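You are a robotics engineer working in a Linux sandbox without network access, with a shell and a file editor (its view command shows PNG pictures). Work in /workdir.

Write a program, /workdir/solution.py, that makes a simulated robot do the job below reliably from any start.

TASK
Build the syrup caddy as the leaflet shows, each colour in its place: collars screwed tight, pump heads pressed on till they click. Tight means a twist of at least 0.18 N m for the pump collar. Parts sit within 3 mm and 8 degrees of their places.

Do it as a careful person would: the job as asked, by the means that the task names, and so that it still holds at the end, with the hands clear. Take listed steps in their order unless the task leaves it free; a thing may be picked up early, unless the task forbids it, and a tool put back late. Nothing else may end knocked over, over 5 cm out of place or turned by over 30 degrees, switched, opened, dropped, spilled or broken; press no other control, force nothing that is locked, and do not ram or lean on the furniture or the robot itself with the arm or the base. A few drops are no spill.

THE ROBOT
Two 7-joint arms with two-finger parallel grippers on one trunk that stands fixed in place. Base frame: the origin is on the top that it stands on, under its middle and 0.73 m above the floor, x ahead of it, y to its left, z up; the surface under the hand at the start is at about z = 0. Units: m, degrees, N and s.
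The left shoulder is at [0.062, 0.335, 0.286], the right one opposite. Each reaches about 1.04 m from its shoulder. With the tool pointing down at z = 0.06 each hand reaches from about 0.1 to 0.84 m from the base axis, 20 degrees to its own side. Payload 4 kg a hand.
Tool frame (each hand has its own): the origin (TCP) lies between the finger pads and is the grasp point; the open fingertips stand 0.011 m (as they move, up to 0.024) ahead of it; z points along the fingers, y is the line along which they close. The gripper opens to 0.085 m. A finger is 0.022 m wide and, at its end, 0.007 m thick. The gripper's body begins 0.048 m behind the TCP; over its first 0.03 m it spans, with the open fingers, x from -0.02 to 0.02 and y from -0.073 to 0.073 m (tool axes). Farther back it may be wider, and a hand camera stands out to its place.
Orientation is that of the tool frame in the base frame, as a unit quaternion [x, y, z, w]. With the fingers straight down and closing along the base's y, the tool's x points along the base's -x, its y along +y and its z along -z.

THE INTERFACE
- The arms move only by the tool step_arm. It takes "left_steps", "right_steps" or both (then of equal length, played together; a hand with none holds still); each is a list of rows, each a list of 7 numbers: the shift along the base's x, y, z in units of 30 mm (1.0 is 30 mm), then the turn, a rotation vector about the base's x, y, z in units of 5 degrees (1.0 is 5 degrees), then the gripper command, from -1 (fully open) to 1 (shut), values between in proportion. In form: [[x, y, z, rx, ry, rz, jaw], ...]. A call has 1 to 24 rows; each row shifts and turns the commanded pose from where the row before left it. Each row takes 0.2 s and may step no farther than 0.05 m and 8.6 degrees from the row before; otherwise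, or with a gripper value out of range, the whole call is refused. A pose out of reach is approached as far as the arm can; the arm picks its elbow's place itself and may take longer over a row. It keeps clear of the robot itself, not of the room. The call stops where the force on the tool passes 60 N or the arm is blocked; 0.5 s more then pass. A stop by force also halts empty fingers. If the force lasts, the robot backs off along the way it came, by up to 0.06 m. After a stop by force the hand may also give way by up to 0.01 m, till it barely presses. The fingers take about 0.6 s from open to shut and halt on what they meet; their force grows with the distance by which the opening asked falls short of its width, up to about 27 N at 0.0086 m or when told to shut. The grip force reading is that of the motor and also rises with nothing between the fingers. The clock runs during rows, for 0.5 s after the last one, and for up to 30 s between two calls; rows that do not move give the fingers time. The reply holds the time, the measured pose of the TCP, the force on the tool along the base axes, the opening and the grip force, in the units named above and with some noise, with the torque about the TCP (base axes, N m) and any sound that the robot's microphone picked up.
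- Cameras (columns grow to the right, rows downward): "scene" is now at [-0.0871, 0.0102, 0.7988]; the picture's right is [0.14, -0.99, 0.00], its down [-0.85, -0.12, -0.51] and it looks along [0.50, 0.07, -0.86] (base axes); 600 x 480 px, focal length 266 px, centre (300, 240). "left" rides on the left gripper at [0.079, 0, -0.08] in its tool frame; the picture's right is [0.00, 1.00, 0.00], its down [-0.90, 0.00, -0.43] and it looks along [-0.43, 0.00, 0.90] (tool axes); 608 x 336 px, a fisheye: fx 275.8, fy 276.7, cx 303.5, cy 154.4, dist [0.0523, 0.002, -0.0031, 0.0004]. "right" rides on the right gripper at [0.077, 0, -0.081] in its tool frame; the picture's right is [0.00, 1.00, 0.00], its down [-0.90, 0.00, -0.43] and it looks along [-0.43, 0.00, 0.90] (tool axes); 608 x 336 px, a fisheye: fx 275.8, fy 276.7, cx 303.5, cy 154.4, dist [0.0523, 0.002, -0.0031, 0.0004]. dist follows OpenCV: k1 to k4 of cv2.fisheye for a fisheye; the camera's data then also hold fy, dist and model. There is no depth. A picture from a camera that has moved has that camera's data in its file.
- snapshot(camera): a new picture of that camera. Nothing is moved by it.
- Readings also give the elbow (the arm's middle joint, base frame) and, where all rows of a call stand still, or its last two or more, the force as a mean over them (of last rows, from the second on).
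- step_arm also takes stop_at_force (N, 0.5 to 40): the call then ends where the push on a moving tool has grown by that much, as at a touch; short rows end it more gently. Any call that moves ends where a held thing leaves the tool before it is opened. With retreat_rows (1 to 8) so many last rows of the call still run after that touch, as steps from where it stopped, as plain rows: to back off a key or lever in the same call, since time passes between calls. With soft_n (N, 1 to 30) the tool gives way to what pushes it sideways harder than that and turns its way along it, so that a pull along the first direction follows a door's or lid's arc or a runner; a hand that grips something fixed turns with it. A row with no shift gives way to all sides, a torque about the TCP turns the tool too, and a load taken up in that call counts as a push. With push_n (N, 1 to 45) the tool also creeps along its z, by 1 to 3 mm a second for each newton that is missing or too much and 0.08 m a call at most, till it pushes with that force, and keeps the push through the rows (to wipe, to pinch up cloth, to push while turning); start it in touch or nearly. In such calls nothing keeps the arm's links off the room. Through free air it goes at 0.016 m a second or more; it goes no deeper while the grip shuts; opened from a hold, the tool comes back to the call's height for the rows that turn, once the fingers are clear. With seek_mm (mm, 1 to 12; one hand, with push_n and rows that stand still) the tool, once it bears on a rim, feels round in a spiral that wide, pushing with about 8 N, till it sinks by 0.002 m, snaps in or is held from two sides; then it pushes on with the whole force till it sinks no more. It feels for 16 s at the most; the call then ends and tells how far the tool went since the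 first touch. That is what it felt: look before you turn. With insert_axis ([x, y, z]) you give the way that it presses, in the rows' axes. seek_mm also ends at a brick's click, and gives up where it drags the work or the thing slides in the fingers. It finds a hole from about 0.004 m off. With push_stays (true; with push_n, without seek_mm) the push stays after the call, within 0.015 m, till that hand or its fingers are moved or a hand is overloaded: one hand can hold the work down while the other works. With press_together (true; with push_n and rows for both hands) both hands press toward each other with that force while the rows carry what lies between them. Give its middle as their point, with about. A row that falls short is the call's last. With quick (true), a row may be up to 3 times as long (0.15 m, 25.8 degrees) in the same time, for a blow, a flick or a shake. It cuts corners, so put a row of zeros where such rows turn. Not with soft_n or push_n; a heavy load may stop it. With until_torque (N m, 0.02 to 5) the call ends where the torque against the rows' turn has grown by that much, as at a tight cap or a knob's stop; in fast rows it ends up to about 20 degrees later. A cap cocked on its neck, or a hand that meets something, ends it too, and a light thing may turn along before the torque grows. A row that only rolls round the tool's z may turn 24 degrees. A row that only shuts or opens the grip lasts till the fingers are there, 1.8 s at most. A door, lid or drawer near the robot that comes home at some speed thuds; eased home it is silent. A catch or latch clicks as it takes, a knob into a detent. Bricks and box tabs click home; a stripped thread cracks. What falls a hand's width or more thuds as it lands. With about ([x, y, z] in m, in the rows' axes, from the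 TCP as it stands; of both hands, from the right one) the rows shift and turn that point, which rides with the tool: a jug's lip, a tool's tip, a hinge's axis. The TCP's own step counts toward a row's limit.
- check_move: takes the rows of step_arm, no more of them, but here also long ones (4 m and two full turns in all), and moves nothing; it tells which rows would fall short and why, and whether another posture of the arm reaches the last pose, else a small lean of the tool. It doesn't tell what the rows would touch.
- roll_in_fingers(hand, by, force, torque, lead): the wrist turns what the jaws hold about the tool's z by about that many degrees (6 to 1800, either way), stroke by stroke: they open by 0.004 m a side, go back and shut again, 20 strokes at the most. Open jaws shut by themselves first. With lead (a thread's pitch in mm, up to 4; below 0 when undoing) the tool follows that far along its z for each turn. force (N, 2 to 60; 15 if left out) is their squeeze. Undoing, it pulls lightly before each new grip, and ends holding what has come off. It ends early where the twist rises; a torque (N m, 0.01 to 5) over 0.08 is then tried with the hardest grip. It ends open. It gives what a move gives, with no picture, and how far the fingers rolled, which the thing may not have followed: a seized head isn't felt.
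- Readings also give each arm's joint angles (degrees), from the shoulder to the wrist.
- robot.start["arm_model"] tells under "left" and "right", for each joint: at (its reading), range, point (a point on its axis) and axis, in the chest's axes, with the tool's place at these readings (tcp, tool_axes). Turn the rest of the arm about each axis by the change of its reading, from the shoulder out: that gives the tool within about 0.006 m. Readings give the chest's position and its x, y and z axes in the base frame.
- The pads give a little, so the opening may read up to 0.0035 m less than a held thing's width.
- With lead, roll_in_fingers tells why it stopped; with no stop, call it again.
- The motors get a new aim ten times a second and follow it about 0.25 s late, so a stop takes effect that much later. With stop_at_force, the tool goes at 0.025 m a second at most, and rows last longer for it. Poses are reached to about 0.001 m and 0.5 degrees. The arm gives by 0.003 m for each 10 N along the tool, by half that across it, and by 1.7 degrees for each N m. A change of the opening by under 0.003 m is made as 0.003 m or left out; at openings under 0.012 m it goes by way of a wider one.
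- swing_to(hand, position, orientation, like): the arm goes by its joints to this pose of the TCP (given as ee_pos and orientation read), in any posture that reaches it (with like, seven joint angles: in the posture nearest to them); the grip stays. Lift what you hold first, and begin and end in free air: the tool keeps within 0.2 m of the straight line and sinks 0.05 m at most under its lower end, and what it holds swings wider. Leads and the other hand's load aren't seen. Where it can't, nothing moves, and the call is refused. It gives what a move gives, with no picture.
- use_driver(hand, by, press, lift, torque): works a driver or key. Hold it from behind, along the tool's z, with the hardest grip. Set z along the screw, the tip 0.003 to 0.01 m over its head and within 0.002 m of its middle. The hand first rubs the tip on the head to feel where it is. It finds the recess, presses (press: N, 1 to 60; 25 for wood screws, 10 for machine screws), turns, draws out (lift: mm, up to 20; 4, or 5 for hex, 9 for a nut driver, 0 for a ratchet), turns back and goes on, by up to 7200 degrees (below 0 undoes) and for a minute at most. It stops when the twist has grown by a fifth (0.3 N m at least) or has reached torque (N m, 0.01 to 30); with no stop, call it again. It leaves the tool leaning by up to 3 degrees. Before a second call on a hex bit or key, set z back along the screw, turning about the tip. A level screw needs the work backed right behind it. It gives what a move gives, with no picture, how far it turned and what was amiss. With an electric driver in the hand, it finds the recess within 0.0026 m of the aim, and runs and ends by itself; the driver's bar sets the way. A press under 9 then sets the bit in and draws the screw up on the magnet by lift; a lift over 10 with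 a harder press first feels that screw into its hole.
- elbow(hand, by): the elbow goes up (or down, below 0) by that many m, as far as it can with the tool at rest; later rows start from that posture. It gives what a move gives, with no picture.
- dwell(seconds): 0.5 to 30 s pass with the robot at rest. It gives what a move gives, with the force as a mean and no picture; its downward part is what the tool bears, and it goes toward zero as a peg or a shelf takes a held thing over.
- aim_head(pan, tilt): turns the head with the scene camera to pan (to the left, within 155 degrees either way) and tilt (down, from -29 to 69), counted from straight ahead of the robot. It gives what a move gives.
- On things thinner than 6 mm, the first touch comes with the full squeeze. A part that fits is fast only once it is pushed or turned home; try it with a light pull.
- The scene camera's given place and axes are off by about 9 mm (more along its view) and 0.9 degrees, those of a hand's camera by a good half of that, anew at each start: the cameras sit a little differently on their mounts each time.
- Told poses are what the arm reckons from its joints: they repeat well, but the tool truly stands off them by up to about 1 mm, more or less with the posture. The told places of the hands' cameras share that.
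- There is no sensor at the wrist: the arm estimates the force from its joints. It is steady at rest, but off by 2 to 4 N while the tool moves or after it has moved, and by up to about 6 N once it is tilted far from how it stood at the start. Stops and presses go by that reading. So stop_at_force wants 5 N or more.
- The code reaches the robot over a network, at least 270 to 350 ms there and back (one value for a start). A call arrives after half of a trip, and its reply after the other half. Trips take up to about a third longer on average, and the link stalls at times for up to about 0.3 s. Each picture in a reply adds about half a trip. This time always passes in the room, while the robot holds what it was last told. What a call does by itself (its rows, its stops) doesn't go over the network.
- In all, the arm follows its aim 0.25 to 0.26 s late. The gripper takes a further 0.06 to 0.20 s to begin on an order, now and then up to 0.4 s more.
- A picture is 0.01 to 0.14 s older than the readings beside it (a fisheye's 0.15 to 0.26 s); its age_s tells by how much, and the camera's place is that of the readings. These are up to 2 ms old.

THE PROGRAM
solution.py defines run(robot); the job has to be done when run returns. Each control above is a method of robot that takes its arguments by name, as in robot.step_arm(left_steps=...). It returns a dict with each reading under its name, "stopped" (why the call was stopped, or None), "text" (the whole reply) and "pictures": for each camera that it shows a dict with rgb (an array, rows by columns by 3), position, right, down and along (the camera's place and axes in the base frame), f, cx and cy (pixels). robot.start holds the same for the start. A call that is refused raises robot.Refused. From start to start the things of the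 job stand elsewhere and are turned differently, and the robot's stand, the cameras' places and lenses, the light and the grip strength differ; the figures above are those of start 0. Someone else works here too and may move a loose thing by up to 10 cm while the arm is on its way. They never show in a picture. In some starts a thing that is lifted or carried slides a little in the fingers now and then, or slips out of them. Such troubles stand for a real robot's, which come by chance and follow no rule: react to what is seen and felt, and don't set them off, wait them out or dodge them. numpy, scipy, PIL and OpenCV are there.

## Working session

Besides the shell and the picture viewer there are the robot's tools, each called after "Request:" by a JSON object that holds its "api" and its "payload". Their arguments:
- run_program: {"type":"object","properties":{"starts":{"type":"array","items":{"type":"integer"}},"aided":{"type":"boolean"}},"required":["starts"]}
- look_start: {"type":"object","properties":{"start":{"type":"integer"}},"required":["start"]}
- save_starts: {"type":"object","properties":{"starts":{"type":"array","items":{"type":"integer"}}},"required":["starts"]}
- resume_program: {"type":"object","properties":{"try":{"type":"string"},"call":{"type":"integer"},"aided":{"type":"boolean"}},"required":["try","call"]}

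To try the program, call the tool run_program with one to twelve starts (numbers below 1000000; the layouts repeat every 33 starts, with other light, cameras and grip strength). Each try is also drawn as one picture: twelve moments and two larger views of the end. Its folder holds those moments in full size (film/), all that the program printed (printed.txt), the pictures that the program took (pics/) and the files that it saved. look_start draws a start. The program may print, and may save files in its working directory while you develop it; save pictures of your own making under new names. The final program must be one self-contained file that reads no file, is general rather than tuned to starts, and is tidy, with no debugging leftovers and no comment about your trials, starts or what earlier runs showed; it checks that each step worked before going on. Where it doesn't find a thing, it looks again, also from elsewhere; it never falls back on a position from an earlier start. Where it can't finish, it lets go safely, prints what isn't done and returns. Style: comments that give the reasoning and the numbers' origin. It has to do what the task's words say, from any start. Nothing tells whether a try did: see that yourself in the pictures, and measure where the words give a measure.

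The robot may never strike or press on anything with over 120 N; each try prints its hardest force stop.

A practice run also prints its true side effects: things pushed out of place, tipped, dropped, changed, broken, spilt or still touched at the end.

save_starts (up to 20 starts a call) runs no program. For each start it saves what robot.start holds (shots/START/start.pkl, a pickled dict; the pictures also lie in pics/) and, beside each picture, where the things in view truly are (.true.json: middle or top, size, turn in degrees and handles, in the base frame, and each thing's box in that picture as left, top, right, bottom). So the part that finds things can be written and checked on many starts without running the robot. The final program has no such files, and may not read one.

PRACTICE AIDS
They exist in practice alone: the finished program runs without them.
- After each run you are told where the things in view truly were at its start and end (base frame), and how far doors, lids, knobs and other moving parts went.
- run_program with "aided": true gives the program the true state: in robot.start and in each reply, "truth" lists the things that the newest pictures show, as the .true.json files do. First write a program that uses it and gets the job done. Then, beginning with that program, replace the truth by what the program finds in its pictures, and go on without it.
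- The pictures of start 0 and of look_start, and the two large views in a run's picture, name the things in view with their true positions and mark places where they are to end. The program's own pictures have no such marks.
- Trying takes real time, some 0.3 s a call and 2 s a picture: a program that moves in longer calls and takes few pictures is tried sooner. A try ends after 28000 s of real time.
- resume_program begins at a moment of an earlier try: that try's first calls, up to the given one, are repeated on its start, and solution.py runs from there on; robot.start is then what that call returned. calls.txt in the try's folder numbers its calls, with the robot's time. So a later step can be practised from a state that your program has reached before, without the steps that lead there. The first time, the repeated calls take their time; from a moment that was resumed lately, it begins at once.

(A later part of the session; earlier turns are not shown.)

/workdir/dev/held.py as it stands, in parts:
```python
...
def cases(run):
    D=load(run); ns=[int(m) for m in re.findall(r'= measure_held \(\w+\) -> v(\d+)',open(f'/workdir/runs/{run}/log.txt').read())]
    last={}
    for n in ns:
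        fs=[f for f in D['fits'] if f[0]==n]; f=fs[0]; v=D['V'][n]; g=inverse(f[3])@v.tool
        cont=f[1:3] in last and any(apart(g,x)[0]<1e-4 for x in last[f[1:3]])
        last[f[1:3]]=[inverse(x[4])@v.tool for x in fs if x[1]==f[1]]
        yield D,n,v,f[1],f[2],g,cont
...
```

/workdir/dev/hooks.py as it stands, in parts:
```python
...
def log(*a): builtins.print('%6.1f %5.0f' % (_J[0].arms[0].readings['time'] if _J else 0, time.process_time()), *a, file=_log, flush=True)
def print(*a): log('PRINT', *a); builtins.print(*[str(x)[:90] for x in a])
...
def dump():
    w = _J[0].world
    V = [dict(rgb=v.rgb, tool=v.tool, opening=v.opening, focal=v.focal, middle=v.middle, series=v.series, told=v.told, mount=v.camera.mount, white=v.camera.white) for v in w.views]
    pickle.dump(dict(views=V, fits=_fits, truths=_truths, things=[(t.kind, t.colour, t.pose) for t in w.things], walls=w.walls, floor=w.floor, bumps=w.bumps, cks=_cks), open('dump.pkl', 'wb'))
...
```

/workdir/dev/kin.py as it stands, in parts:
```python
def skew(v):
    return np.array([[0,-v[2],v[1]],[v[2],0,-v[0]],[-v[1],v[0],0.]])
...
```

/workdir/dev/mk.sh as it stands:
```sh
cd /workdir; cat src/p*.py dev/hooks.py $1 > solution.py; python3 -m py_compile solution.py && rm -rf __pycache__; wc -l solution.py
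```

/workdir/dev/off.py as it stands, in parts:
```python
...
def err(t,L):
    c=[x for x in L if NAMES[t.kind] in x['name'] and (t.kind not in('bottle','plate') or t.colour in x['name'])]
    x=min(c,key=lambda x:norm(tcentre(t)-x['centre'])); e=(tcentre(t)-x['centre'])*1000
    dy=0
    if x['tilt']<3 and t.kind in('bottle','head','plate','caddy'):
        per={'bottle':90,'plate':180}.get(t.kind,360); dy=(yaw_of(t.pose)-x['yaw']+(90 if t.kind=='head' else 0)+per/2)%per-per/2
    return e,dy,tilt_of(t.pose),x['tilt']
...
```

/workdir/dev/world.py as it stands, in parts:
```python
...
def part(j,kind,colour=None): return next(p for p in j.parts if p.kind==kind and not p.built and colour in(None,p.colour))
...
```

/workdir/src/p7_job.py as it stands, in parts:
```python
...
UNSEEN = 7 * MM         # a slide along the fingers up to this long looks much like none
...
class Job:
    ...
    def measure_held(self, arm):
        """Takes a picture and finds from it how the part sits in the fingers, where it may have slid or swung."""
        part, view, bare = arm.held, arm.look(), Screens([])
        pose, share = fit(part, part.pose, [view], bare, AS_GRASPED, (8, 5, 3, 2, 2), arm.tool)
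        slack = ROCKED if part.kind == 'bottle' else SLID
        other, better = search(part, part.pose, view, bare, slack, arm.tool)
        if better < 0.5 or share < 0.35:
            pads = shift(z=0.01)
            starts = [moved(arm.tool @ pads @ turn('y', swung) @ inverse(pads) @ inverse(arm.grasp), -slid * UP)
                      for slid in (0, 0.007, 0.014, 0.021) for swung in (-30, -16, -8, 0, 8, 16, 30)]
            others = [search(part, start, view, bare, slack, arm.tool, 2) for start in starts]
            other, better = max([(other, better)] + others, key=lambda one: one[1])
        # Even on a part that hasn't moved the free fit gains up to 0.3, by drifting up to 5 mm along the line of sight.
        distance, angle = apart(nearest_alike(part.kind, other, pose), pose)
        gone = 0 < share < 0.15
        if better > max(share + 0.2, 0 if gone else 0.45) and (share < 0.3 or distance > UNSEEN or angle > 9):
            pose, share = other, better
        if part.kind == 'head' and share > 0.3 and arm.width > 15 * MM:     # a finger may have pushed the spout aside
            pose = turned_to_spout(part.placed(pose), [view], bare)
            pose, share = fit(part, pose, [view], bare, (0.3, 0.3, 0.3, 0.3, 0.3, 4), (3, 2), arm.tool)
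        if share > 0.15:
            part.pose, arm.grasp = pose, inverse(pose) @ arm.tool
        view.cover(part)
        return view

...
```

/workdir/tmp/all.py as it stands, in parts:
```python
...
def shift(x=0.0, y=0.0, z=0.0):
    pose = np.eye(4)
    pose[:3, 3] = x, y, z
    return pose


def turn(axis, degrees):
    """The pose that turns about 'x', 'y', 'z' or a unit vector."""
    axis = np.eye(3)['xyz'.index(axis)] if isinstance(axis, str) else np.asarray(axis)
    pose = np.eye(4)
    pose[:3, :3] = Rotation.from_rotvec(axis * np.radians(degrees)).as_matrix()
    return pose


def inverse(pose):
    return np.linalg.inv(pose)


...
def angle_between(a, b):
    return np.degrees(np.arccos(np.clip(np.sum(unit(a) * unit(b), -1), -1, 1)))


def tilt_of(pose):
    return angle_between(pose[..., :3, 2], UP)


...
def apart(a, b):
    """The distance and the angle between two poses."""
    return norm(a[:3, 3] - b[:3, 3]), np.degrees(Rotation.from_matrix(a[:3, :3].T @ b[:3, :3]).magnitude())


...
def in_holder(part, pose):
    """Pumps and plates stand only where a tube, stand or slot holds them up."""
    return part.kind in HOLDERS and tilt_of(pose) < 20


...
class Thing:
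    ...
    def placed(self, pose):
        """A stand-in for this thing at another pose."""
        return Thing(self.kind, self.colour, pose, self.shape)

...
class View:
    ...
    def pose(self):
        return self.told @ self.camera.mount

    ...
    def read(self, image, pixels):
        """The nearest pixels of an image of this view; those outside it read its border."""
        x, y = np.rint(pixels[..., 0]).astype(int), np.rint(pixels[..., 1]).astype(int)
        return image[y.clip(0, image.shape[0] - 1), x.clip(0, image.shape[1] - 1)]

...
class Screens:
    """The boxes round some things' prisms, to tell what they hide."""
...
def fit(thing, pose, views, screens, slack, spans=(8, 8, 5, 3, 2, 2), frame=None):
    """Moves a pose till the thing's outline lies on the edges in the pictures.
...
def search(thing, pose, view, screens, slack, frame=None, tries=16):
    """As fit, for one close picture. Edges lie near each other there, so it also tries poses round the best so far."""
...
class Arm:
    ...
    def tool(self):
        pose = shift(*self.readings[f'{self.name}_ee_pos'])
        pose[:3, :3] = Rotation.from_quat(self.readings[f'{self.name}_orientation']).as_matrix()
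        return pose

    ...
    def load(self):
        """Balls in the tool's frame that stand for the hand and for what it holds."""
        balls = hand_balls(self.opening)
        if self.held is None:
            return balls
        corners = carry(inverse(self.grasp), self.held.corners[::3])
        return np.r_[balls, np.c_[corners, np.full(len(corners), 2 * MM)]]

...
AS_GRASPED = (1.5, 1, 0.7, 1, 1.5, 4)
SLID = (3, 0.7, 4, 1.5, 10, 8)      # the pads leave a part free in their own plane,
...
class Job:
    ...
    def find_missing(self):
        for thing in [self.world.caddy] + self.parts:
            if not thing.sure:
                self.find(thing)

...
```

```bash
cd /workdir/dev; cat held2.py slid2.py | head -70; cat hooks.py | head -90; ls ../runs/*/dump.pkl | wc -l; ls ../runs | tr '\n' ' '; ls -la ../tmp/s_old.pkl ../tmp/s_new.pkl
```

```text
"""dump both fits of each logged in-hand picture, starting from the first grasp: held2.py out run..."""
from held import *
rec=[]
of,os_=M.fit,M.search
def fit2(*a,**k):
    r=of(*a,**k)
    if sys._getframe(1).f_code.co_name=='measure_held': rec.append(r)
    return r
def s2(*a,**k):
    r=os_(*a,**k); rec.append(r); return r
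M.fit,M.search=fit2,s2
rows=[]
for run in sys.argv[2:]:
    prev=None
    for D,n,v,kind,col,g,cont in cases(run):
        a=A(); a.v=v; a.tool=v.tool; a.grasp=prev if cont and prev is not None else g; a.held=Thing(kind,col,a.tool@inverse(a.grasp)); p0=a.held.pose
        rec.clear(); Job.measure_held(None,a); prev=a.grasp
        b=max(rec[1:] or rec,key=lambda r:r[1])
        try: es=[err(Thing(kind,col,p),D['truths'][n]) for p in (p0,rec[0][0],b[0],a.held.pose)]
        except Exception: continue
        rows.append((run[:3]+run[9:],n,cont,kind,col,rec[0][1],b[1],[(e[0]@v.tool[:3,:3],e[2],e[3]) for e in es],a.held.pose is b[0]))
pickle.dump(rows,open(sys.argv[1],'wb'))
"""tight fits from several slide depths"""
from held import *
rows=[]
for run in sys.argv[2:]:
    for D,n,v,kind,col,g,cont in cases(run):
        t=Thing(kind,col,v.tool@inverse(g))
        try: e0=err(t,D['truths'][n])
        except Exception: continue
        y=v.tool[:3,1]; down=unit(-UP+y*y[2]); R=[]
        for s in (-4,0,4,8,12,16,20):
            p,sh=fit(t,moved(t.pose,s*MM*down),[v],Screens([]),AS_GRASPED,(8,5,3,2,2),v.tool); e=err(Thing(kind,col,p),D['truths'][n])
            R.append((sh,e[0],abs(e[2]-e[3])))
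        rows.append((run[:3]+':'+run[9:],n,kind,e0[0]@-down*-1,R,tilt_of(v.tool)))
pickle.dump(rows,open(sys.argv[1],'wb'))


# ---- development hooks (not part of the final program) ----
import builtins, pickle, time, traceback, sys, os
cv2.setNumThreads(1)
_log = open('log.txt', 'w'); _J = []; _truths = []; _truth = {}
def log(*a): builtins.print('%6.1f %5.0f' % (_J[0].arms[0].readings['time'] if _J else 0, time.process_time()), *a, file=_log, flush=True)
def print(*a): log('PRINT', *a); builtins.print(*[str(x)[:90] for x in a])
def P(T): return '[%.1f %.1f %.1f|t%.1f y%.1f]' % (*(T[:3, 3] * 1000), tilt_of(T), yaw_of(T))
def _f(x):
    if isinstance(x, np.ndarray): return P(x) if x.shape == (4, 4) else str(np.round(x, 4)) if x.size < 8 else '<arr>'
    if isinstance(x, dict): return ' | '.join(l for l in x.get('text', '').split('\n') if not l.startswith(('left_', 'right_', 'time', 'chest', 'head pan')))[:330]
    if isinstance(x, Arm): return x.name
    if isinstance(x, Thing): return str(x)
    if isinstance(x, View): return 'v%d' % x.number
    if isinstance(x, Grasp): return 'G%s' % (x.style,)
    if isinstance(x, (tuple, list)): return '(' + ' '.join(_f(y) for y in x[:6]) + ')'
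    if isinstance(x, float): return '%.4g' % x
    return str(x)
def _wrap(cls, name, after=None, enter=False):
    old = getattr(cls, name)
    def new(self, *a, **k):
        if enter: log('>', name, _f(a))
        try: r = old(self, *a, **k)
        except Trouble as e: log('!', name, _f(a), e); raise
        if not enter or after: log('=', name, _f(a), '->', _f(r), after(self, r, *a) if after else '')
        return r
    setattr(cls, name, new)
_NAMES = {'bottle': 'bottle', 'pump': 'syrup pump', 'collar': 'collar', 'head': 'pump head', 'plate': 'name plate', 'caddy': 'caddy'}
def _err(t):
    c = [x for x in _truth.get('t') or [] if _NAMES[t.kind] in x['name'] and (t.kind not in ('bottle', 'plate') or t.colour in x['name'])]
    if t.pose is None: return 'none'
    if not c: return P(t.pose)
    m = carry(t.pose, np.array([.013, 0, .0115])) if t.kind == 'head' else t.centre
    x = min(c, key=lambda x: norm(m - x['centre']))
    return '%s ERR%s true t%s y%s' % (P(t.pose), ((m - x['centre']) * 1000).round(1), x['tilt'], x['yaw'])
_call = Arm.call; _n = [0]
def call(self, control, **k):
    try: return _call(self, control, **k)
    finally:
        r = self.readings; h = self.name; _n[0] += 1
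        log('  ', _n[0], control, h[0], {a: (len(b) if 'steps' in a else b) for a, b in k.items() if a not in ('hand', 'position', 'orientation', 'like')}, P(self.tool), 'F', r[h + '_contact_force'], 'w', r[h + '_grip_width'],
            'q', np.round(r[h + '_joint angles']).astype(int).tolist(), r.get('stopped') or '', *[(a, r.pop(a)) for a in ('heard', 'fingers rolled', 'strokes') if a in r])
Arm.call = call
class _Spy:
    def __init__(s, r): s._r = r
    def __getattr__(s, a): return getattr(s._r, a)
    def snapshot(s, **k):
        r = s._r.snapshot(**k); _n[0] += 1; t = r.get('truth'); _truth['t'] = t['things'] if isinstance(t, dict) else t; _truths.append(_truth['t']); return r
_fit = fit
def fit(thing, pose, views, *a, **k):
    r = _fit(thing, pose, views, *a, **k)
    if len(views) == 1 and not _quiet and sys._getframe(1).f_code.co_name in ('confirm', 'measure_held', 'measure_seat', 'check', 'tighten', 'review'): _note('fit', thing, views[0], pose, r, a[1:])
    return r
def _note(w, thing, v, pose, r, a): log('    ' + w, thing, _f(v), P(pose), '->', P(r[0]), 'share %.2f' % r[1]); _fits.append((v.number, thing.kind, thing.colour, pose, r[0], r[1], a))
_search = search; _quiet = []
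def search(thing, pose, view, *a):
    _quiet.append(1); r = _search(thing, pose, view, *a); _quiet.pop()
    if len(a) < 4: _note('search', thing, view, pose, r, a[1:])
    return r
_fits = []
_wrap(Job, 'recognise', lambda s, r, t, *_: _err(t)); _wrap(Job, 'confirm', lambda s, r, t, v: _err(t))
_wrap(Job, 'measure_held', lambda s, r, a: _err(a.held) + ' inhand ' + P(inverse(a.grasp))); _wrap(Job, 'measure_seat', lambda s, r, p, v: 'caddy ' + _err(s.world.caddy))
_wrap(Job, 'lower', lambda s, r, a, p, *_: 'high %.1f' % ((a.held.pose - p)[2, 3] * 1000)); _wrap(Arm, 'feel_in', lambda s, r, *_: ''); _wrap(Planner, 'to_pick'); _wrap(Planner, 'to_go_on'); _wrap(Job, 'check', lambda s, r, p, v: _err(p))
for _m in ('find', 'look_at', 'survey', 'build_in', 'set_down', 'hand_over', 'tighten', 'insert', 'press_head', 'get_rid', 'review', 'aim_spout'): _wrap(Job, _m, enter=True)
_init = Job.__init__
def init(self, robot): _init(self, robot); _J.append(self)
Job.__init__ = init
_cks = []
def _state(j):
    w = j.world
    T = [(t.kind, t.colour, t.pose, None if t.kind in SHAPES else [p.__dict__ for p in t.shape], t.seat, t.built, t.fast, t.sure, t.since, j.parts.index(t) if t in j.parts else -1) for t in w.things]
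    return dict(call=_n[0], time=j.arms[0].readings['time'], things=T, walls=w.walls, order=w.order, n=len(w.views), jaws=[a.jaw for a in j.arms],
                readings={k: v for k, v in j.arms[0].readings.items() if k not in ('pictures', 'truth')})
_bi = Job.build_in
def build_in(self, part):
    if all(a.held is None for a in self.arms): _cks.append(_state(self)); log('CK', len(_cks) - 1, 'call', _n[0])
    return _bi(self, part)
Job.build_in = build_in
def restore(j, D, k):
    c = D['cks'][k]; w = j.world; w.things[:] = []; parts = {}
    for kind, colour, pose, shape, seat, built, fast, sure, since, i in c['things']:
        if shape:
            prisms = [Prism.__new__(Prism) for _ in shape]
            for p, d in zip(prisms, shape): p.__dict__ = d
        t = Thing(kind, colour, pose, prisms if shape else None, seat, built, fast, sure, since); w.things.append(t)
        if i >= 0: parts[i] = t
        if kind in ('caddy', 'leaflet'): setattr(w, kind, t)
    j.parts = [parts[i] for i in sorted(parts)]; w.walls, w.order, w.floor, w.bumps = c['walls'], c['order'], D['floor'], D['bumps']
    j.arms[0].readings.update(c['readings']); _n[0] = c['call']
99
003_start1 004_start0 005_start0 006_start0 007_start0 008_start1 008_start20 008_start29 008_start4 009_start0 009_start11 009_start12 009_start13 009_start15 009_start2 009_start24 009_start27 009_start30 009_start5 009_start6 009_start8 010_start0 011_start0 011_start2 011_start20 011_start3 012_start2 013_start0 013_start14 013_start16 013_start2 013_start20 013_start3 014_start0 014_start1 014_start11 014_start12 014_start24 014_start30 014_start4 014_start5 014_start6 014_start8 015_start0 015_start30 015_start36 015_start40 015_start42 015_start43 015_start46 015_start47 015_start48 015_start50 015_start51 015_start52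 016_start20 016_start21 016_start22 016_start23 016_start25 016_start26 016_start27 016_start28 016_start29 016_start31 016_start32 016_start42 017_start106 017_start112 017_start33 017_start34 017_start55 017_start66 017_start67 017_start69 017_start70 017_start73 017_start79 017_start88 018_start108 018_start39 018_start41 018_start68 018_start71 018_start76 018_start77 018_start80 018_start82 018_start83 018_start84 018_start85 019_start132 019_start133 019_start134 019_start135 019_start136 019_start137 019_start138 019_start139 019_start140 019_start141 019_start142 019_start143 020_start144 020_start145 020_start146 020_start147 020_start148 020_start149 020_start150 020_start151 020_start152 020_start153 020_start154 020_start169 021_start136 021_start146 022_start155 022_start156 022_start157 022_start158 022_start159 022_start160 022_start161 022_start162 022_start163 022_start164 022_start165 022_start166 023_start161 025_start158 026_start161 026_start62 027_start170 027_start171 027_start172 027_start173 027_start174 027_start175 027_start176 027_start177 027_start178 027_start179 027_start180 027_start181 028_start182 028_start183 028_start184 028_start185 028_start186 028_start187 028_start188 028_start189 028_start190 028_start191 028_start192 028_start193 029_start188 030_start188 031_start188 032_start188 033_start188 034_start188 ls: cannot access '../tmp/s_old.pkl': No such file or directory
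ls: cannot access '../tmp/s_new.pkl': No such file or directory
```

```bash
cd /workdir/dev; cat held.py; cat > x8.py <<'E'
from held import *
import glob
rows=[]
for d in sorted(glob.glob('/workdir/runs/0*/dump.pkl')):
    run=d.split('/')[-2]
    if not '015'<=run[:3]<='021': continue
    try: C=[c for c in cases(run) if c[3]=='plate']
    except Exception as e: print(run,e); continue
    for D,n,v,kind,col,g,cont in C:
        p=Thing(kind,col,v.tool@inverse(g)); bare=Screens([])
        a,s=fit(p,p.pose,[v],bare,AS_GRASPED,(8,5,3,2,2),v.tool); b,t=search(p,p.pose,v,bare,SLID,v.tool)
        try: e=[err(p.placed(q),D['truths'][n]) for q in (p.pose,a,b)]
        except Exception: e=None
        rows.append((run,n,cont,col,v.opening,s,t,angle_between(a[:3,0],b[:3,0]),*apart(a,b),e))
pickle.dump(rows,open('/workdir/tmp/skew.pkl','wb'))
E
(nohup python3 x8.py > ../tmp/x8.log 2>&1 &)
```

```text
"""re-run measure_held on logged pictures: held.py kind run..."""
from off import *
import re
class A:
    def look(s): return s.v
def cases(run):
    D=load(run); ns=[int(m) for m in re.findall(r'= measure_held \(\w+\) -> v(\d+)',open(f'/workdir/runs/{run}/log.txt').read())]
    last={}
    for n in ns:
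        fs=[f for f in D['fits'] if f[0]==n]; f=fs[0]; v=D['V'][n]; g=inverse(f[3])@v.tool
        cont=f[1:3] in last and any(apart(g,x)[0]<1e-4 for x in last[f[1:3]])
        last[f[1:3]]=[inverse(x[4])@v.tool for x in fs if x[1]==f[1]]
        yield D,n,v,f[1],f[2],g,cont
if __name__=='__main__':
    E=[]
    for run in sys.argv[2:]:
        prev=None; out=[]
        for D,n,v,kind,col,g,cont in cases(run):
            if kind!=sys.argv[1]: continue
            a=A(); a.v=v; a.tool=v.tool; a.grasp=prev if cont and prev is not None else g; a.held=Thing(kind,col,a.tool@inverse(a.grasp))
            Job.measure_held(None,a); prev=a.grasp
            try: e,dy,t,tt=err(a.held,D['truths'][n])
            except Exception: continue
            E.append((norm(e),abs(t-tt)))
            if norm(e)>3.5 or abs(t-tt)>3: out.append('v%d%s %s %s t%.0f/%d'%(n,'+'*cont,col[0],e.round(1),t,tt))
        if out: print(run,'; '.join(out))
    E=np.array(E); print(len(E),'mean',E.mean(0).round(2),'p90',np.percentile(E,90,0).round(2))
```

```bash
cd /workdir/dev; for i in $(seq 56); do [ -f ../tmp/skew.pkl ] && break; sleep 10; done; cat ../tmp/x8.log; ls -la ../tmp/skew.pkl ../tmp/s_old.pkl
```

```text
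-rw-r--r-- 1 agent agent 217416 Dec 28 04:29 ../tmp/skew.pkl
ls: cannot access '../tmp/s_old.pkl': No such file or directory
```

```bash
cd /workdir/dev; python3 - <<'E'
import pickle,numpy as np
R=pickle.load(open('../tmp/skew.pkl','rb')); print(len(R))
a=np.array([r[4:10] for r in R])
for name,m in (('ends',a[:,0]>0.02),('faces',a[:,0]<0.02)):
    b=a[m]; print(name,len(b),'share',np.percentile(b[:,1],[5,50,95]).round(2),'gain',np.percentile(b[:,2]-b[:,1],[50,90,99]).round(2),'skew',np.percentile(b[:,3],[50,90,99,100]).round(1))
for r in R:
    if r[6]>r[5]+0.15 and r[7]>3.5: print(r[0],r[1],r[2],r[3],'w%.0f s%.2f t%.2f skew %.1f d%.1f a%.1f'%(r[4]*1e3,r[5],r[6],r[7],r[8]*1e3,r[9]), r[10] and [(e[0].round(1).tolist(),round(float(e[1]),1),round(float(e[2]),1),e[3]) for e in r[10][1:]])
E
```

```text
533
ends 508 share [0.45 0.72 0.87] gain [0.06 0.21 0.54] skew [ 0.8  2.3  4.2 15. ]
faces 25 share [0.23 0.46 0.66] gain [0.12 0.27 0.35] skew [ 3.   6.1  9.7 10.3]
016_start22 109 False ginger w46 s0.50 t0.70 skew 3.8 d0.9 a4.6 [([-2.3, -1.1, 4.2], 1.2, 1.5, 1), ([-3.6, -0.9, 3.4], -2.5, 2.4, 1)]
017_start70 138 False lime w4 s0.42 t0.57 skew 3.9 d5.7 a3.9 [([-0.7, -1.0, -4.2], 0.0, 0.1, 12), ([-0.9, 5.7, -2.9], 0.0, 3.9, 12)]
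017_start88 128 False lime w36 s0.50 t0.84 skew 3.8 d2.7 a3.9 [([0.1, -0.2, 1.1], 0.0, 90.1, 89), ([-0.5, 0.8, -1.2], 0.0, 89.7, 89)]
018_start68 106 False lime w4 s0.00 t0.32 skew 10.3 d6.7 a11.8 [([0.5, 0.5, 0.6], 0.0, 73.7, 71), ([-0.8, 6.5, -2.0], 0.0, 80.6, 71)]
018_start68 108 True lime w4 s0.23 t0.43 skew 7.7 d10.7 a7.7 [([-1.2, 11.2, -1.9], 0.0, 0.3, 3), ([-0.6, 3.3, -4.7], 0.0, 7.8, 3)]
018_start68 115 False lime w49 s0.18 t0.71 skew 9.2 d3.9 a9.3 [([-2.5, -0.5, -1.8], 0.0, 16.0, 17), ([-2.1, -0.5, 1.3], 0.0, 16.6, 17)]
019_start135 106 False mango w46 s0.48 t0.82 skew 4.2 d1.0 a4.2 [([-2.6, -0.7, 0.7], 6.1, 0.4, 0), ([-2.7, -0.6, 1.6], 2.1, 1.2, 0)]
```

```bash
cd /workdir; python3 - <<'E'
p='src/p7_job.py'; s=open(p).read()
old="""        gone = 0 < share < 0.15
        if better > max(share + 0.2, 0 if gone else 0.45) and (share < 0.3 or distance > UNSEEN or angle > 9):
"""
new="""        # A plate that is held by its ends can stand askew between the pads, which shows from 4 degrees on.
        askew = part.kind == 'plate' and arm.width > 0.03 and angle_between(other[:3, 0], pose[:3, 0]) > 4
        gone = 0 < share < 0.15
        if better > max(share + 0.2, 0 if gone else 0.45) and (share < 0.3 or distance > UNSEEN or angle > 9 or askew):
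"""
assert old in s; open(p,'w').write(s.replace(old,new))
E
awk 'length>120' src/p*.py; sed -n 90,140p dev/hooks.py; cat dev/drop.py dev/quiet.py dev/L
```

```text
    j.arms[0].readings.update(c['readings']); _n[0] = c['call']
    for a, jaw, d in zip(j.arms, c['jaws'], (D['views'][0], D['views'][len(SURVEY)])): a.jaw, a.camera.mount, a.camera.white = jaw, d['mount'], d['white']
    for i, d in enumerate(D['views'][:c['n']]):
        v = View.__new__(View); v.__dict__.update({k: d[k] for k in ('rgb', 'tool', 'opening', 'focal', 'middle', 'series', 'told')}, number=i, _clear=None, _masks={})
        v.camera = j.arms[not np.array_equal(d['mount'], j.arms[0].camera.mount)].camera; w.views.append(v); _truths.append(D['truths'][i])
RESUME = None
def dump():
    w = _J[0].world
    V = [dict(rgb=v.rgb, tool=v.tool, opening=v.opening, focal=v.focal, middle=v.middle, series=v.series, told=v.told, mount=v.camera.mount, white=v.camera.white) for v in w.views]
    pickle.dump(dict(views=V, fits=_fits, truths=_truths, things=[(t.kind, t.colour, t.pose) for t in w.things], walls=w.walls, floor=w.floor, bumps=w.bumps, cks=_cks), open('dump.pkl', 'wb'))
_run = run
def run(robot):
    spy = _Spy(robot)
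    if RESUME:
        D = pickle.load(open('/workdir/runs/%s/dump.pkl' % RESUME[0], 'rb')); spy.start = D['cks'][RESUME[1]]['readings']
        Job.learn_room = lambda j: restore(j, D, RESUME[1])
    try: _run(spy)
    except Exception: log(traceback.format_exc()); builtins.print('CRASH', traceback.format_exc()[-300:])
    finally: log('end'); dump()
_wrap(Job, 'sticks')
_wrap(Planner, 'in_the_way')


# ---- injected drops (development only) ----
_start = int(os.getcwd().split('start')[-1]); _rng = np.random.default_rng(_start + 7); _seen = set(); _plan = {}
def _prob(kind): return (1.0 if kind == 'plate' else 0) if _start % 2 == 0 else (0 if kind == 'plate' else 0.45)
_take = Job.take
def take(self, arm, part, grasp, tool):
    _take(self, arm, part, grasp, tool); _plan.pop(arm.name, None)
    if part not in _seen:
        _seen.add(part)
        if _rng.random() < _prob(part.kind): _plan[arm.name] = _rng.choice(['lift', 'swing', 'down'])
Job.take = take
_call2 = Arm.call
def call(self, control, **k):
    phase = _plan.get(self.name) if self.held is not None else None; key = self.name + '_steps'; rows = k.get(key, [])
    if phase == 'swing' and control == 'swing_to':
        mid = self.joints + _rng.uniform(.15, .9) * (np.radians(k['like']) - self.joints); _plan.pop(self.name); self.swing(mid); rows = [[0] * 7]
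    elif phase in ('lift', 'down') and len(rows) > 4 and rows[0][2] * (1 if phase == 'lift' else -1) > 0.1:
        _plan.pop(self.name); _call2(self, control, **{key: rows[:_rng.integers(2, len(rows) - 1)]})
    else: return _call2(self, control, **k)
    log('DROP', self.held, phase, P(self.held.pose)); jaw = 1 - 2 * (self.opening + .008) / .085
    _call2(self, 'step_arm', **{key: [[*_rng.normal(size=2) * .1, 0, 0, 0, 0, jaw]] * 3}); self.grip(0)
    return _call2(self, control, **k) if False else dict(stopped='recaught')
Arm.call = call
import builtins
_log=open('log.txt','w')
def print(*a,**k): builtins.print(*a,**k,file=_log,flush=True)
#!/bin/sh
# L run from to [grep -v pattern]
awk -v a=$2 -v b=$3 '$1>=a && $1<=b' /workdir/runs/$1/log.txt | grep -Ev "${4:-ZZZ}" | sed -E "s/\{'(left|right)_steps': /{/; s/'stop_at_force'/sf/; s/ q \[[^]]*\]//; s/stopped in row ([0-9]+) \((left|right) hand\): the force on the tool changed by as much as asked.*/TOUCH\1/; s/^ *([0-9]+)\.[0-9] +[0-9]+ +/\1 /; s/step_arm/st/; s/swing_to/sw/; s/ \{\}//" | cut -c1-${W:-200}
```

```bash
cd /workdir; cat > dev/skew.py <<'E'


# ---- plates only, gripped askew (development only) ----
_start = int(os.getcwd().split('start')[-1]); _seen = set()
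_lr = Job.learn_room
def learn_room(self):
    _lr(self); self.find_missing()
    for p in self.parts: p.built = p.kind != 'plate'
Job.learn_room = learn_room; Job.review = lambda s: None
_cf = Job.confirm
def confirm(self, part, view):
    r = _cf(self, part, view)
    if r and part not in _seen: part.pose = part.pose @ turn('z', 11.0 * (-1) ** len(_seen)); _seen.add(part); log('SKEWED', part)
    return r
Job.confirm = confirm
if _start % 2 == 0:
    _s3 = search
    def search(thing, pose, *a): return (pose, 0.0) if thing.kind == 'plate' and in_holder(thing, shift()) is not None and tilt_of(pose) < 8 and not thing.__dict__.get('was') else _s3(thing, pose, *a)
    _tk = Job.take
    def take(self, arm, part, *a):
        part.was = part.__dict__.get('n', 0); part.n = part.was + 1; _tk(self, arm, part, *a)
    Job.take = take
E
grep -n "^def in_holder" -A8 src/*.py; sh dev/mk.sh dev/skew.py
```

```text
src/p1_things.py:58:def in_holder(part, pose):
src/p1_things.py-59-    """Pumps and plates stand only where a tube, stand or slot holds them up."""
src/p1_things.py-60-    return part.kind in HOLDERS and tilt_of(pose) < 20
src/p1_things.py-61-
src/p1_things.py-62-
src/p1_things.py-63-@dataclass(eq=False)
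src/p1_things.py-64-class Thing:
src/p1_things.py-65-    kind: str
src/p1_things.py-66-    colour: str = ''
2476 solution.py
```

Request:
{"api": "run_program", "payload": {"starts": [188,155,3,6], "aided": true}}

```text
start 188: the program ran to its end; ended at 670 s after 264 calls; force stops 0; side effects: none; picture: runs/035_start188/film.png
truly, at the start (base frame, m): syrup caddy middle [0.38, 0.0, 0.023], turned -90.0 degrees; lime pump bottle middle [0.49, 0.122, 0.053], turned -129.0 degrees; syrup pump middle [0.303, -0.23, 0.078], turned -87.0 degrees; lime name plate middle [0.396, -0.345, 0.027], turned -87.0 degrees; mango pump bottle middle [0.162, 0.344, 0.053], turned -39.0 degrees; syrup pump middle [0.389, -0.226, 0.078], turned -87.0 degrees; mango name plate middle [0.482, -0.34, 0.027], turned -87.0 degrees; ginger pump bottle middle [0.374, 0.204, 0.062], turned -50.0 degrees; syrup pump middle [0.475, -0.221, 0.078], turned -87.0 degrees; ginger name plate middle [0.31, -0.349, 0.027], turned -87.0 degrees; pump collar middle [0.253, 0.011, 0.011], turned -35.0 degrees; pump head middle [0.306, -0.284, 0.021], turned 84.0 degrees; pump collar middle [0.248, 0.451, 0.011], turned 3.0 degrees; pump head middle [0.216, -0.155, 0.012], turned 144.0 degrees; pump collar middle [0.498, -0.072, 0.011], turned -118.0 degrees; pump head middle [0.391, -0.283, 0.021], turned -87.0 degrees
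truly, at the end (base frame, m): syrup caddy middle [0.38, 0.0, 0.023], turned -90.0 degrees; lime pump bottle middle [0.49, 0.122, 0.053], turned -129.0 degrees; syrup pump middle [0.297, -0.232, 0.078], turned -87.0 degrees; lime name plate middle [0.34, 0.088, 0.031], turned 91.0 degrees; mango pump bottle middle [0.162, 0.344, 0.053], turned -39.0 degrees; syrup pump middle [0.383, -0.228, 0.078], turned -88.0 degrees; mango name plate middle [0.34, 0.001, 0.031], turned -89.0 degrees; ginger pump bottle middle [0.374, 0.204, 0.062], turned -50.0 degrees; syrup pump middle [0.469, -0.224, 0.078], turned -88.0 degrees; ginger name plate middle [0.34, -0.088, 0.031], turned -91.0 degrees; pump collar middle [0.253, 0.011, 0.011], turned -35.0 degrees; pump head middle [0.299, -0.286, 0.021], turned 84.0 degrees; pump collar middle [0.248, 0.451, 0.011], turned 3.0 degrees; pump head middle [0.216, -0.155, 0.012], turned 144.0 degrees; pump collar middle [0.498, -0.072, 0.011], turned -118.0 degrees; pump head middle [0.385, -0.285, 0.021], turned -87.0 degrees
Trying again: the lime plate doesn't seem to sit right.
Trying again: the mango plate doesn't seem to sit right.
Trying again: the mango plate doesn't seem to sit right.
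The caddy is built.

start 155: the program ran to its end; ended at 302 s after 120 calls; force stops 0; side effects: none; picture: runs/035_start155/film.png
truly, at the start (base frame, m): syrup caddy middle [0.38, 0.0, 0.023], turned -90.0 degrees; lime pump bottle middle [0.49, 0.122, 0.053], turned -129.0 degrees; syrup pump middle [0.303, -0.23, 0.078], turned -87.0 degrees; lime name plate middle [0.396, -0.345, 0.027], turned -87.0 degrees; mango pump bottle middle [0.162, 0.344, 0.053], turned -39.0 degrees; syrup pump middle [0.389, -0.226, 0.078], turned -87.0 degrees; mango name plate middle [0.482, -0.34, 0.027], turned -87.0 degrees; ginger pump bottle middle [0.374, 0.204, 0.062], turned -50.0 degrees; syrup pump middle [0.475, -0.221, 0.078], turned -87.0 degrees; ginger name plate middle [0.31, -0.349, 0.027], turned -87.0 degrees; pump collar middle [0.253, 0.011, 0.011], turned -35.0 degrees; pump head middle [0.306, -0.284, 0.021], turned 84.0 degrees; pump collar middle [0.248, 0.451, 0.011], turned 3.0 degrees; pump head middle [0.216, -0.155, 0.012], turned 144.0 degrees; pump collar middle [0.498, -0.072, 0.011], turned -118.0 degrees; pump head middle [0.391, -0.283, 0.021], turned -87.0 degrees
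truly, at the end (base frame, m): syrup caddy middle [0.38, -0.001, 0.023], turned -90.0 degrees; lime pump bottle middle [0.49, 0.122, 0.053], turned -129.0 degrees; syrup pump middle [0.304, -0.231, 0.078], turned -87.0 degrees; lime name plate middle [0.34, 0.086, 0.031], turned -90.0 degrees; mango pump bottle middle [0.162, 0.344, 0.053], turned -39.0 degrees; syrup pump middle [0.389, -0.226, 0.078], turned -87.0 degrees; mango name plate middle [0.339, -0.002, 0.031], turned -90.0 degrees; ginger pump bottle middle [0.374, 0.204, 0.062], turned -50.0 degrees; syrup pump middle [0.475, -0.222, 0.078], turned -87.0 degrees; ginger name plate middle [0.34, -0.089, 0.031], turned -91.0 degrees; pump collar middle [0.253, 0.011, 0.011], turned -35.0 degrees; pump head middle [0.306, -0.284, 0.021], turned 84.0 degrees; pump collar middle [0.248, 0.451, 0.011], turned 3.0 degrees; pump head middle [0.216, -0.155, 0.012], turned 144.0 degrees; pump collar middle [0.498, -0.072, 0.011], turned -118.0 degrees; pump head middle [0.391, -0.283, 0.021], turned -87.0 degrees
The caddy is built.

start 3: the program ran to its end; ended at 338 s after 135 calls; force stops 0; side effects: none; picture: runs/035_start3/film.png
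truly, at the start (base frame, m): syrup caddy middle [0.354, 0.02, 0.023], turned -105.0 degrees; lime pump bottle middle [0.238, 0.435, 0.053], turned -179.0 degrees; syrup pump middle [0.254, -0.215, 0.078], turned -90.0 degrees; lime name plate middle [0.34, -0.334, 0.027], turned -90.0 degrees; mango pump bottle middle [0.438, 0.417, 0.062], turned 32.0 degrees; syrup pump middle [0.34, -0.215, 0.078], turned -90.0 degrees; mango name plate middle [0.426, -0.334, 0.027], turned -90.0 degrees; ginger pump bottle middle [0.349, 0.398, 0.062], turned -10.0 degrees; syrup pump middle [0.426, -0.215, 0.078], turned -90.0 degrees; ginger name plate middle [0.254, -0.334, 0.027], turned -90.0 degrees; pump collar middle [0.286, 0.228, 0.02], turned -168.0 degrees; pump head middle [0.495, -0.393, 0.012], turned 75.0 degrees; pump collar middle [0.428, 0.327, 0.02], turned -77.0 degrees; pump head middle [0.108, -0.175, 0.012], turned 66.0 degrees; pump collar middle [0.627, 0.269, 0.011], turned -77.0 degrees; pump head middle [0.339, -0.272, 0.021], turned -90.0 degrees
truly, at the end (base frame, m): syrup caddy middle [0.354, 0.02, 0.023], turned -105.0 degrees; lime pump bottle middle [0.238, 0.435, 0.053], turned -179.0 degrees; syrup pump middle [0.254, -0.215, 0.078], turned -90.0 degrees; lime name plate middle [0.337, 0.115, 0.031], turned -106.0 degrees; mango pump bottle middle [0.438, 0.417, 0.062], turned 32.0 degrees; syrup pump middle [0.34, -0.215, 0.078], turned -90.0 degrees; mango name plate middle [0.315, 0.03, 0.031], turned 75.0 degrees; ginger pump bottle middle [0.349, 0.398, 0.062], turned -10.0 degrees; syrup pump middle [0.426, -0.215, 0.078], turned -90.0 degrees; ginger name plate middle [0.293, -0.055, 0.031], turned -105.0 degrees; pump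 collar middle [0.286, 0.228, 0.02], turned -168.0 degrees; pump head middle [0.495, -0.393, 0.012], turned 75.0 degrees; pump collar middle [0.428, 0.327, 0.02], turned -77.0 degrees; pump head middle [0.108, -0.175, 0.012], turned 66.0 degrees; pump head middle [0.339, -0.272, 0.021], turned -90.0 degrees
The caddy is built.

start 6: the program ran to its end; ended at 389 s after 160 calls; force stops 0; side effects: none; picture: runs/035_start6/film.png
truly, at the start (base frame, m): syrup caddy middle [0.372, 0.006, 0.023], turned -98.0 degrees; lime pump bottle middle [0.601, 0.283, 0.053], turned -12.0 degrees; syrup pump middle [0.304, -0.215, 0.078], turned -90.0 degrees; lime name plate middle [0.39, -0.334, 0.027], turned -90.0 degrees; mango pump bottle middle [0.474, 0.285, 0.062], turned 113.0 degrees; syrup pump middle [0.39, -0.215, 0.078], turned -90.0 degrees; mango name plate middle [0.476, -0.334, 0.027], turned -90.0 degrees; ginger pump bottle middle [0.457, 0.442, 0.026], turned 90.0 degrees; syrup pump middle [0.476, -0.215, 0.078], turned -90.0 degrees; ginger name plate middle [0.304, -0.334, 0.027], turned -90.0 degrees; pump collar middle [0.195, -0.031, 0.011], turned -116.0 degrees; pump head middle [0.392, -0.418, 0.012], turned -27.0 degrees; pump collar middle [0.509, 0.208, 0.02], turned -104.0 degrees; pump head middle [0.588, -0.351, 0.012], turned 148.0 degrees; pump collar middle [0.175, 0.309, 0.011], turned -97.0 degrees; pump head middle [0.389, -0.272, 0.021], turned -90.0 degrees
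truly, at the end (base frame, m): syrup caddy middle [0.372, 0.006, 0.023], turned -97.0 degrees; lime pump bottle middle [0.601, 0.283, 0.053], turned -12.0 degrees; syrup pump middle [0.304, -0.215, 0.078], turned -90.0 degrees; lime name plate middle [0.314, 0.105, 0.009], turned -97.0 degrees; mango pump bottle middle [0.474, 0.285, 0.062], turned 113.0 degrees; syrup pump middle [0.39, -0.215, 0.078], turned -90.0 degrees; mango name plate middle [0.332, 0.011, 0.031], turned -98.0 degrees; ginger pump bottle middle [0.457, 0.442, 0.026], turned 90.0 degrees; syrup pump middle [0.476, -0.215, 0.078], turned -90.0 degrees; ginger name plate middle [0.321, -0.077, 0.031], turned 83.0 degrees; pump collar middle [0.195, -0.031, 0.011], turned -116.0 degrees; pump head middle [0.392, -0.418, 0.012], turned -27.0 degrees; pump collar middle [0.509, 0.208, 0.02], turned -104.0 degrees; pump head middle [0.588, -0.351, 0.012], turned 148.0 degrees; pump collar middle [0.175, 0.309, 0.011], turned -97.0 degrees; pump head middle [0.389, -0.272, 0.021], turned -90.0 degrees
Trying again: swing_to was refused: it found no way there; nothing moved.
Trying again: swing_to was refused: it found no way there; nothing moved.
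The caddy is built.
```

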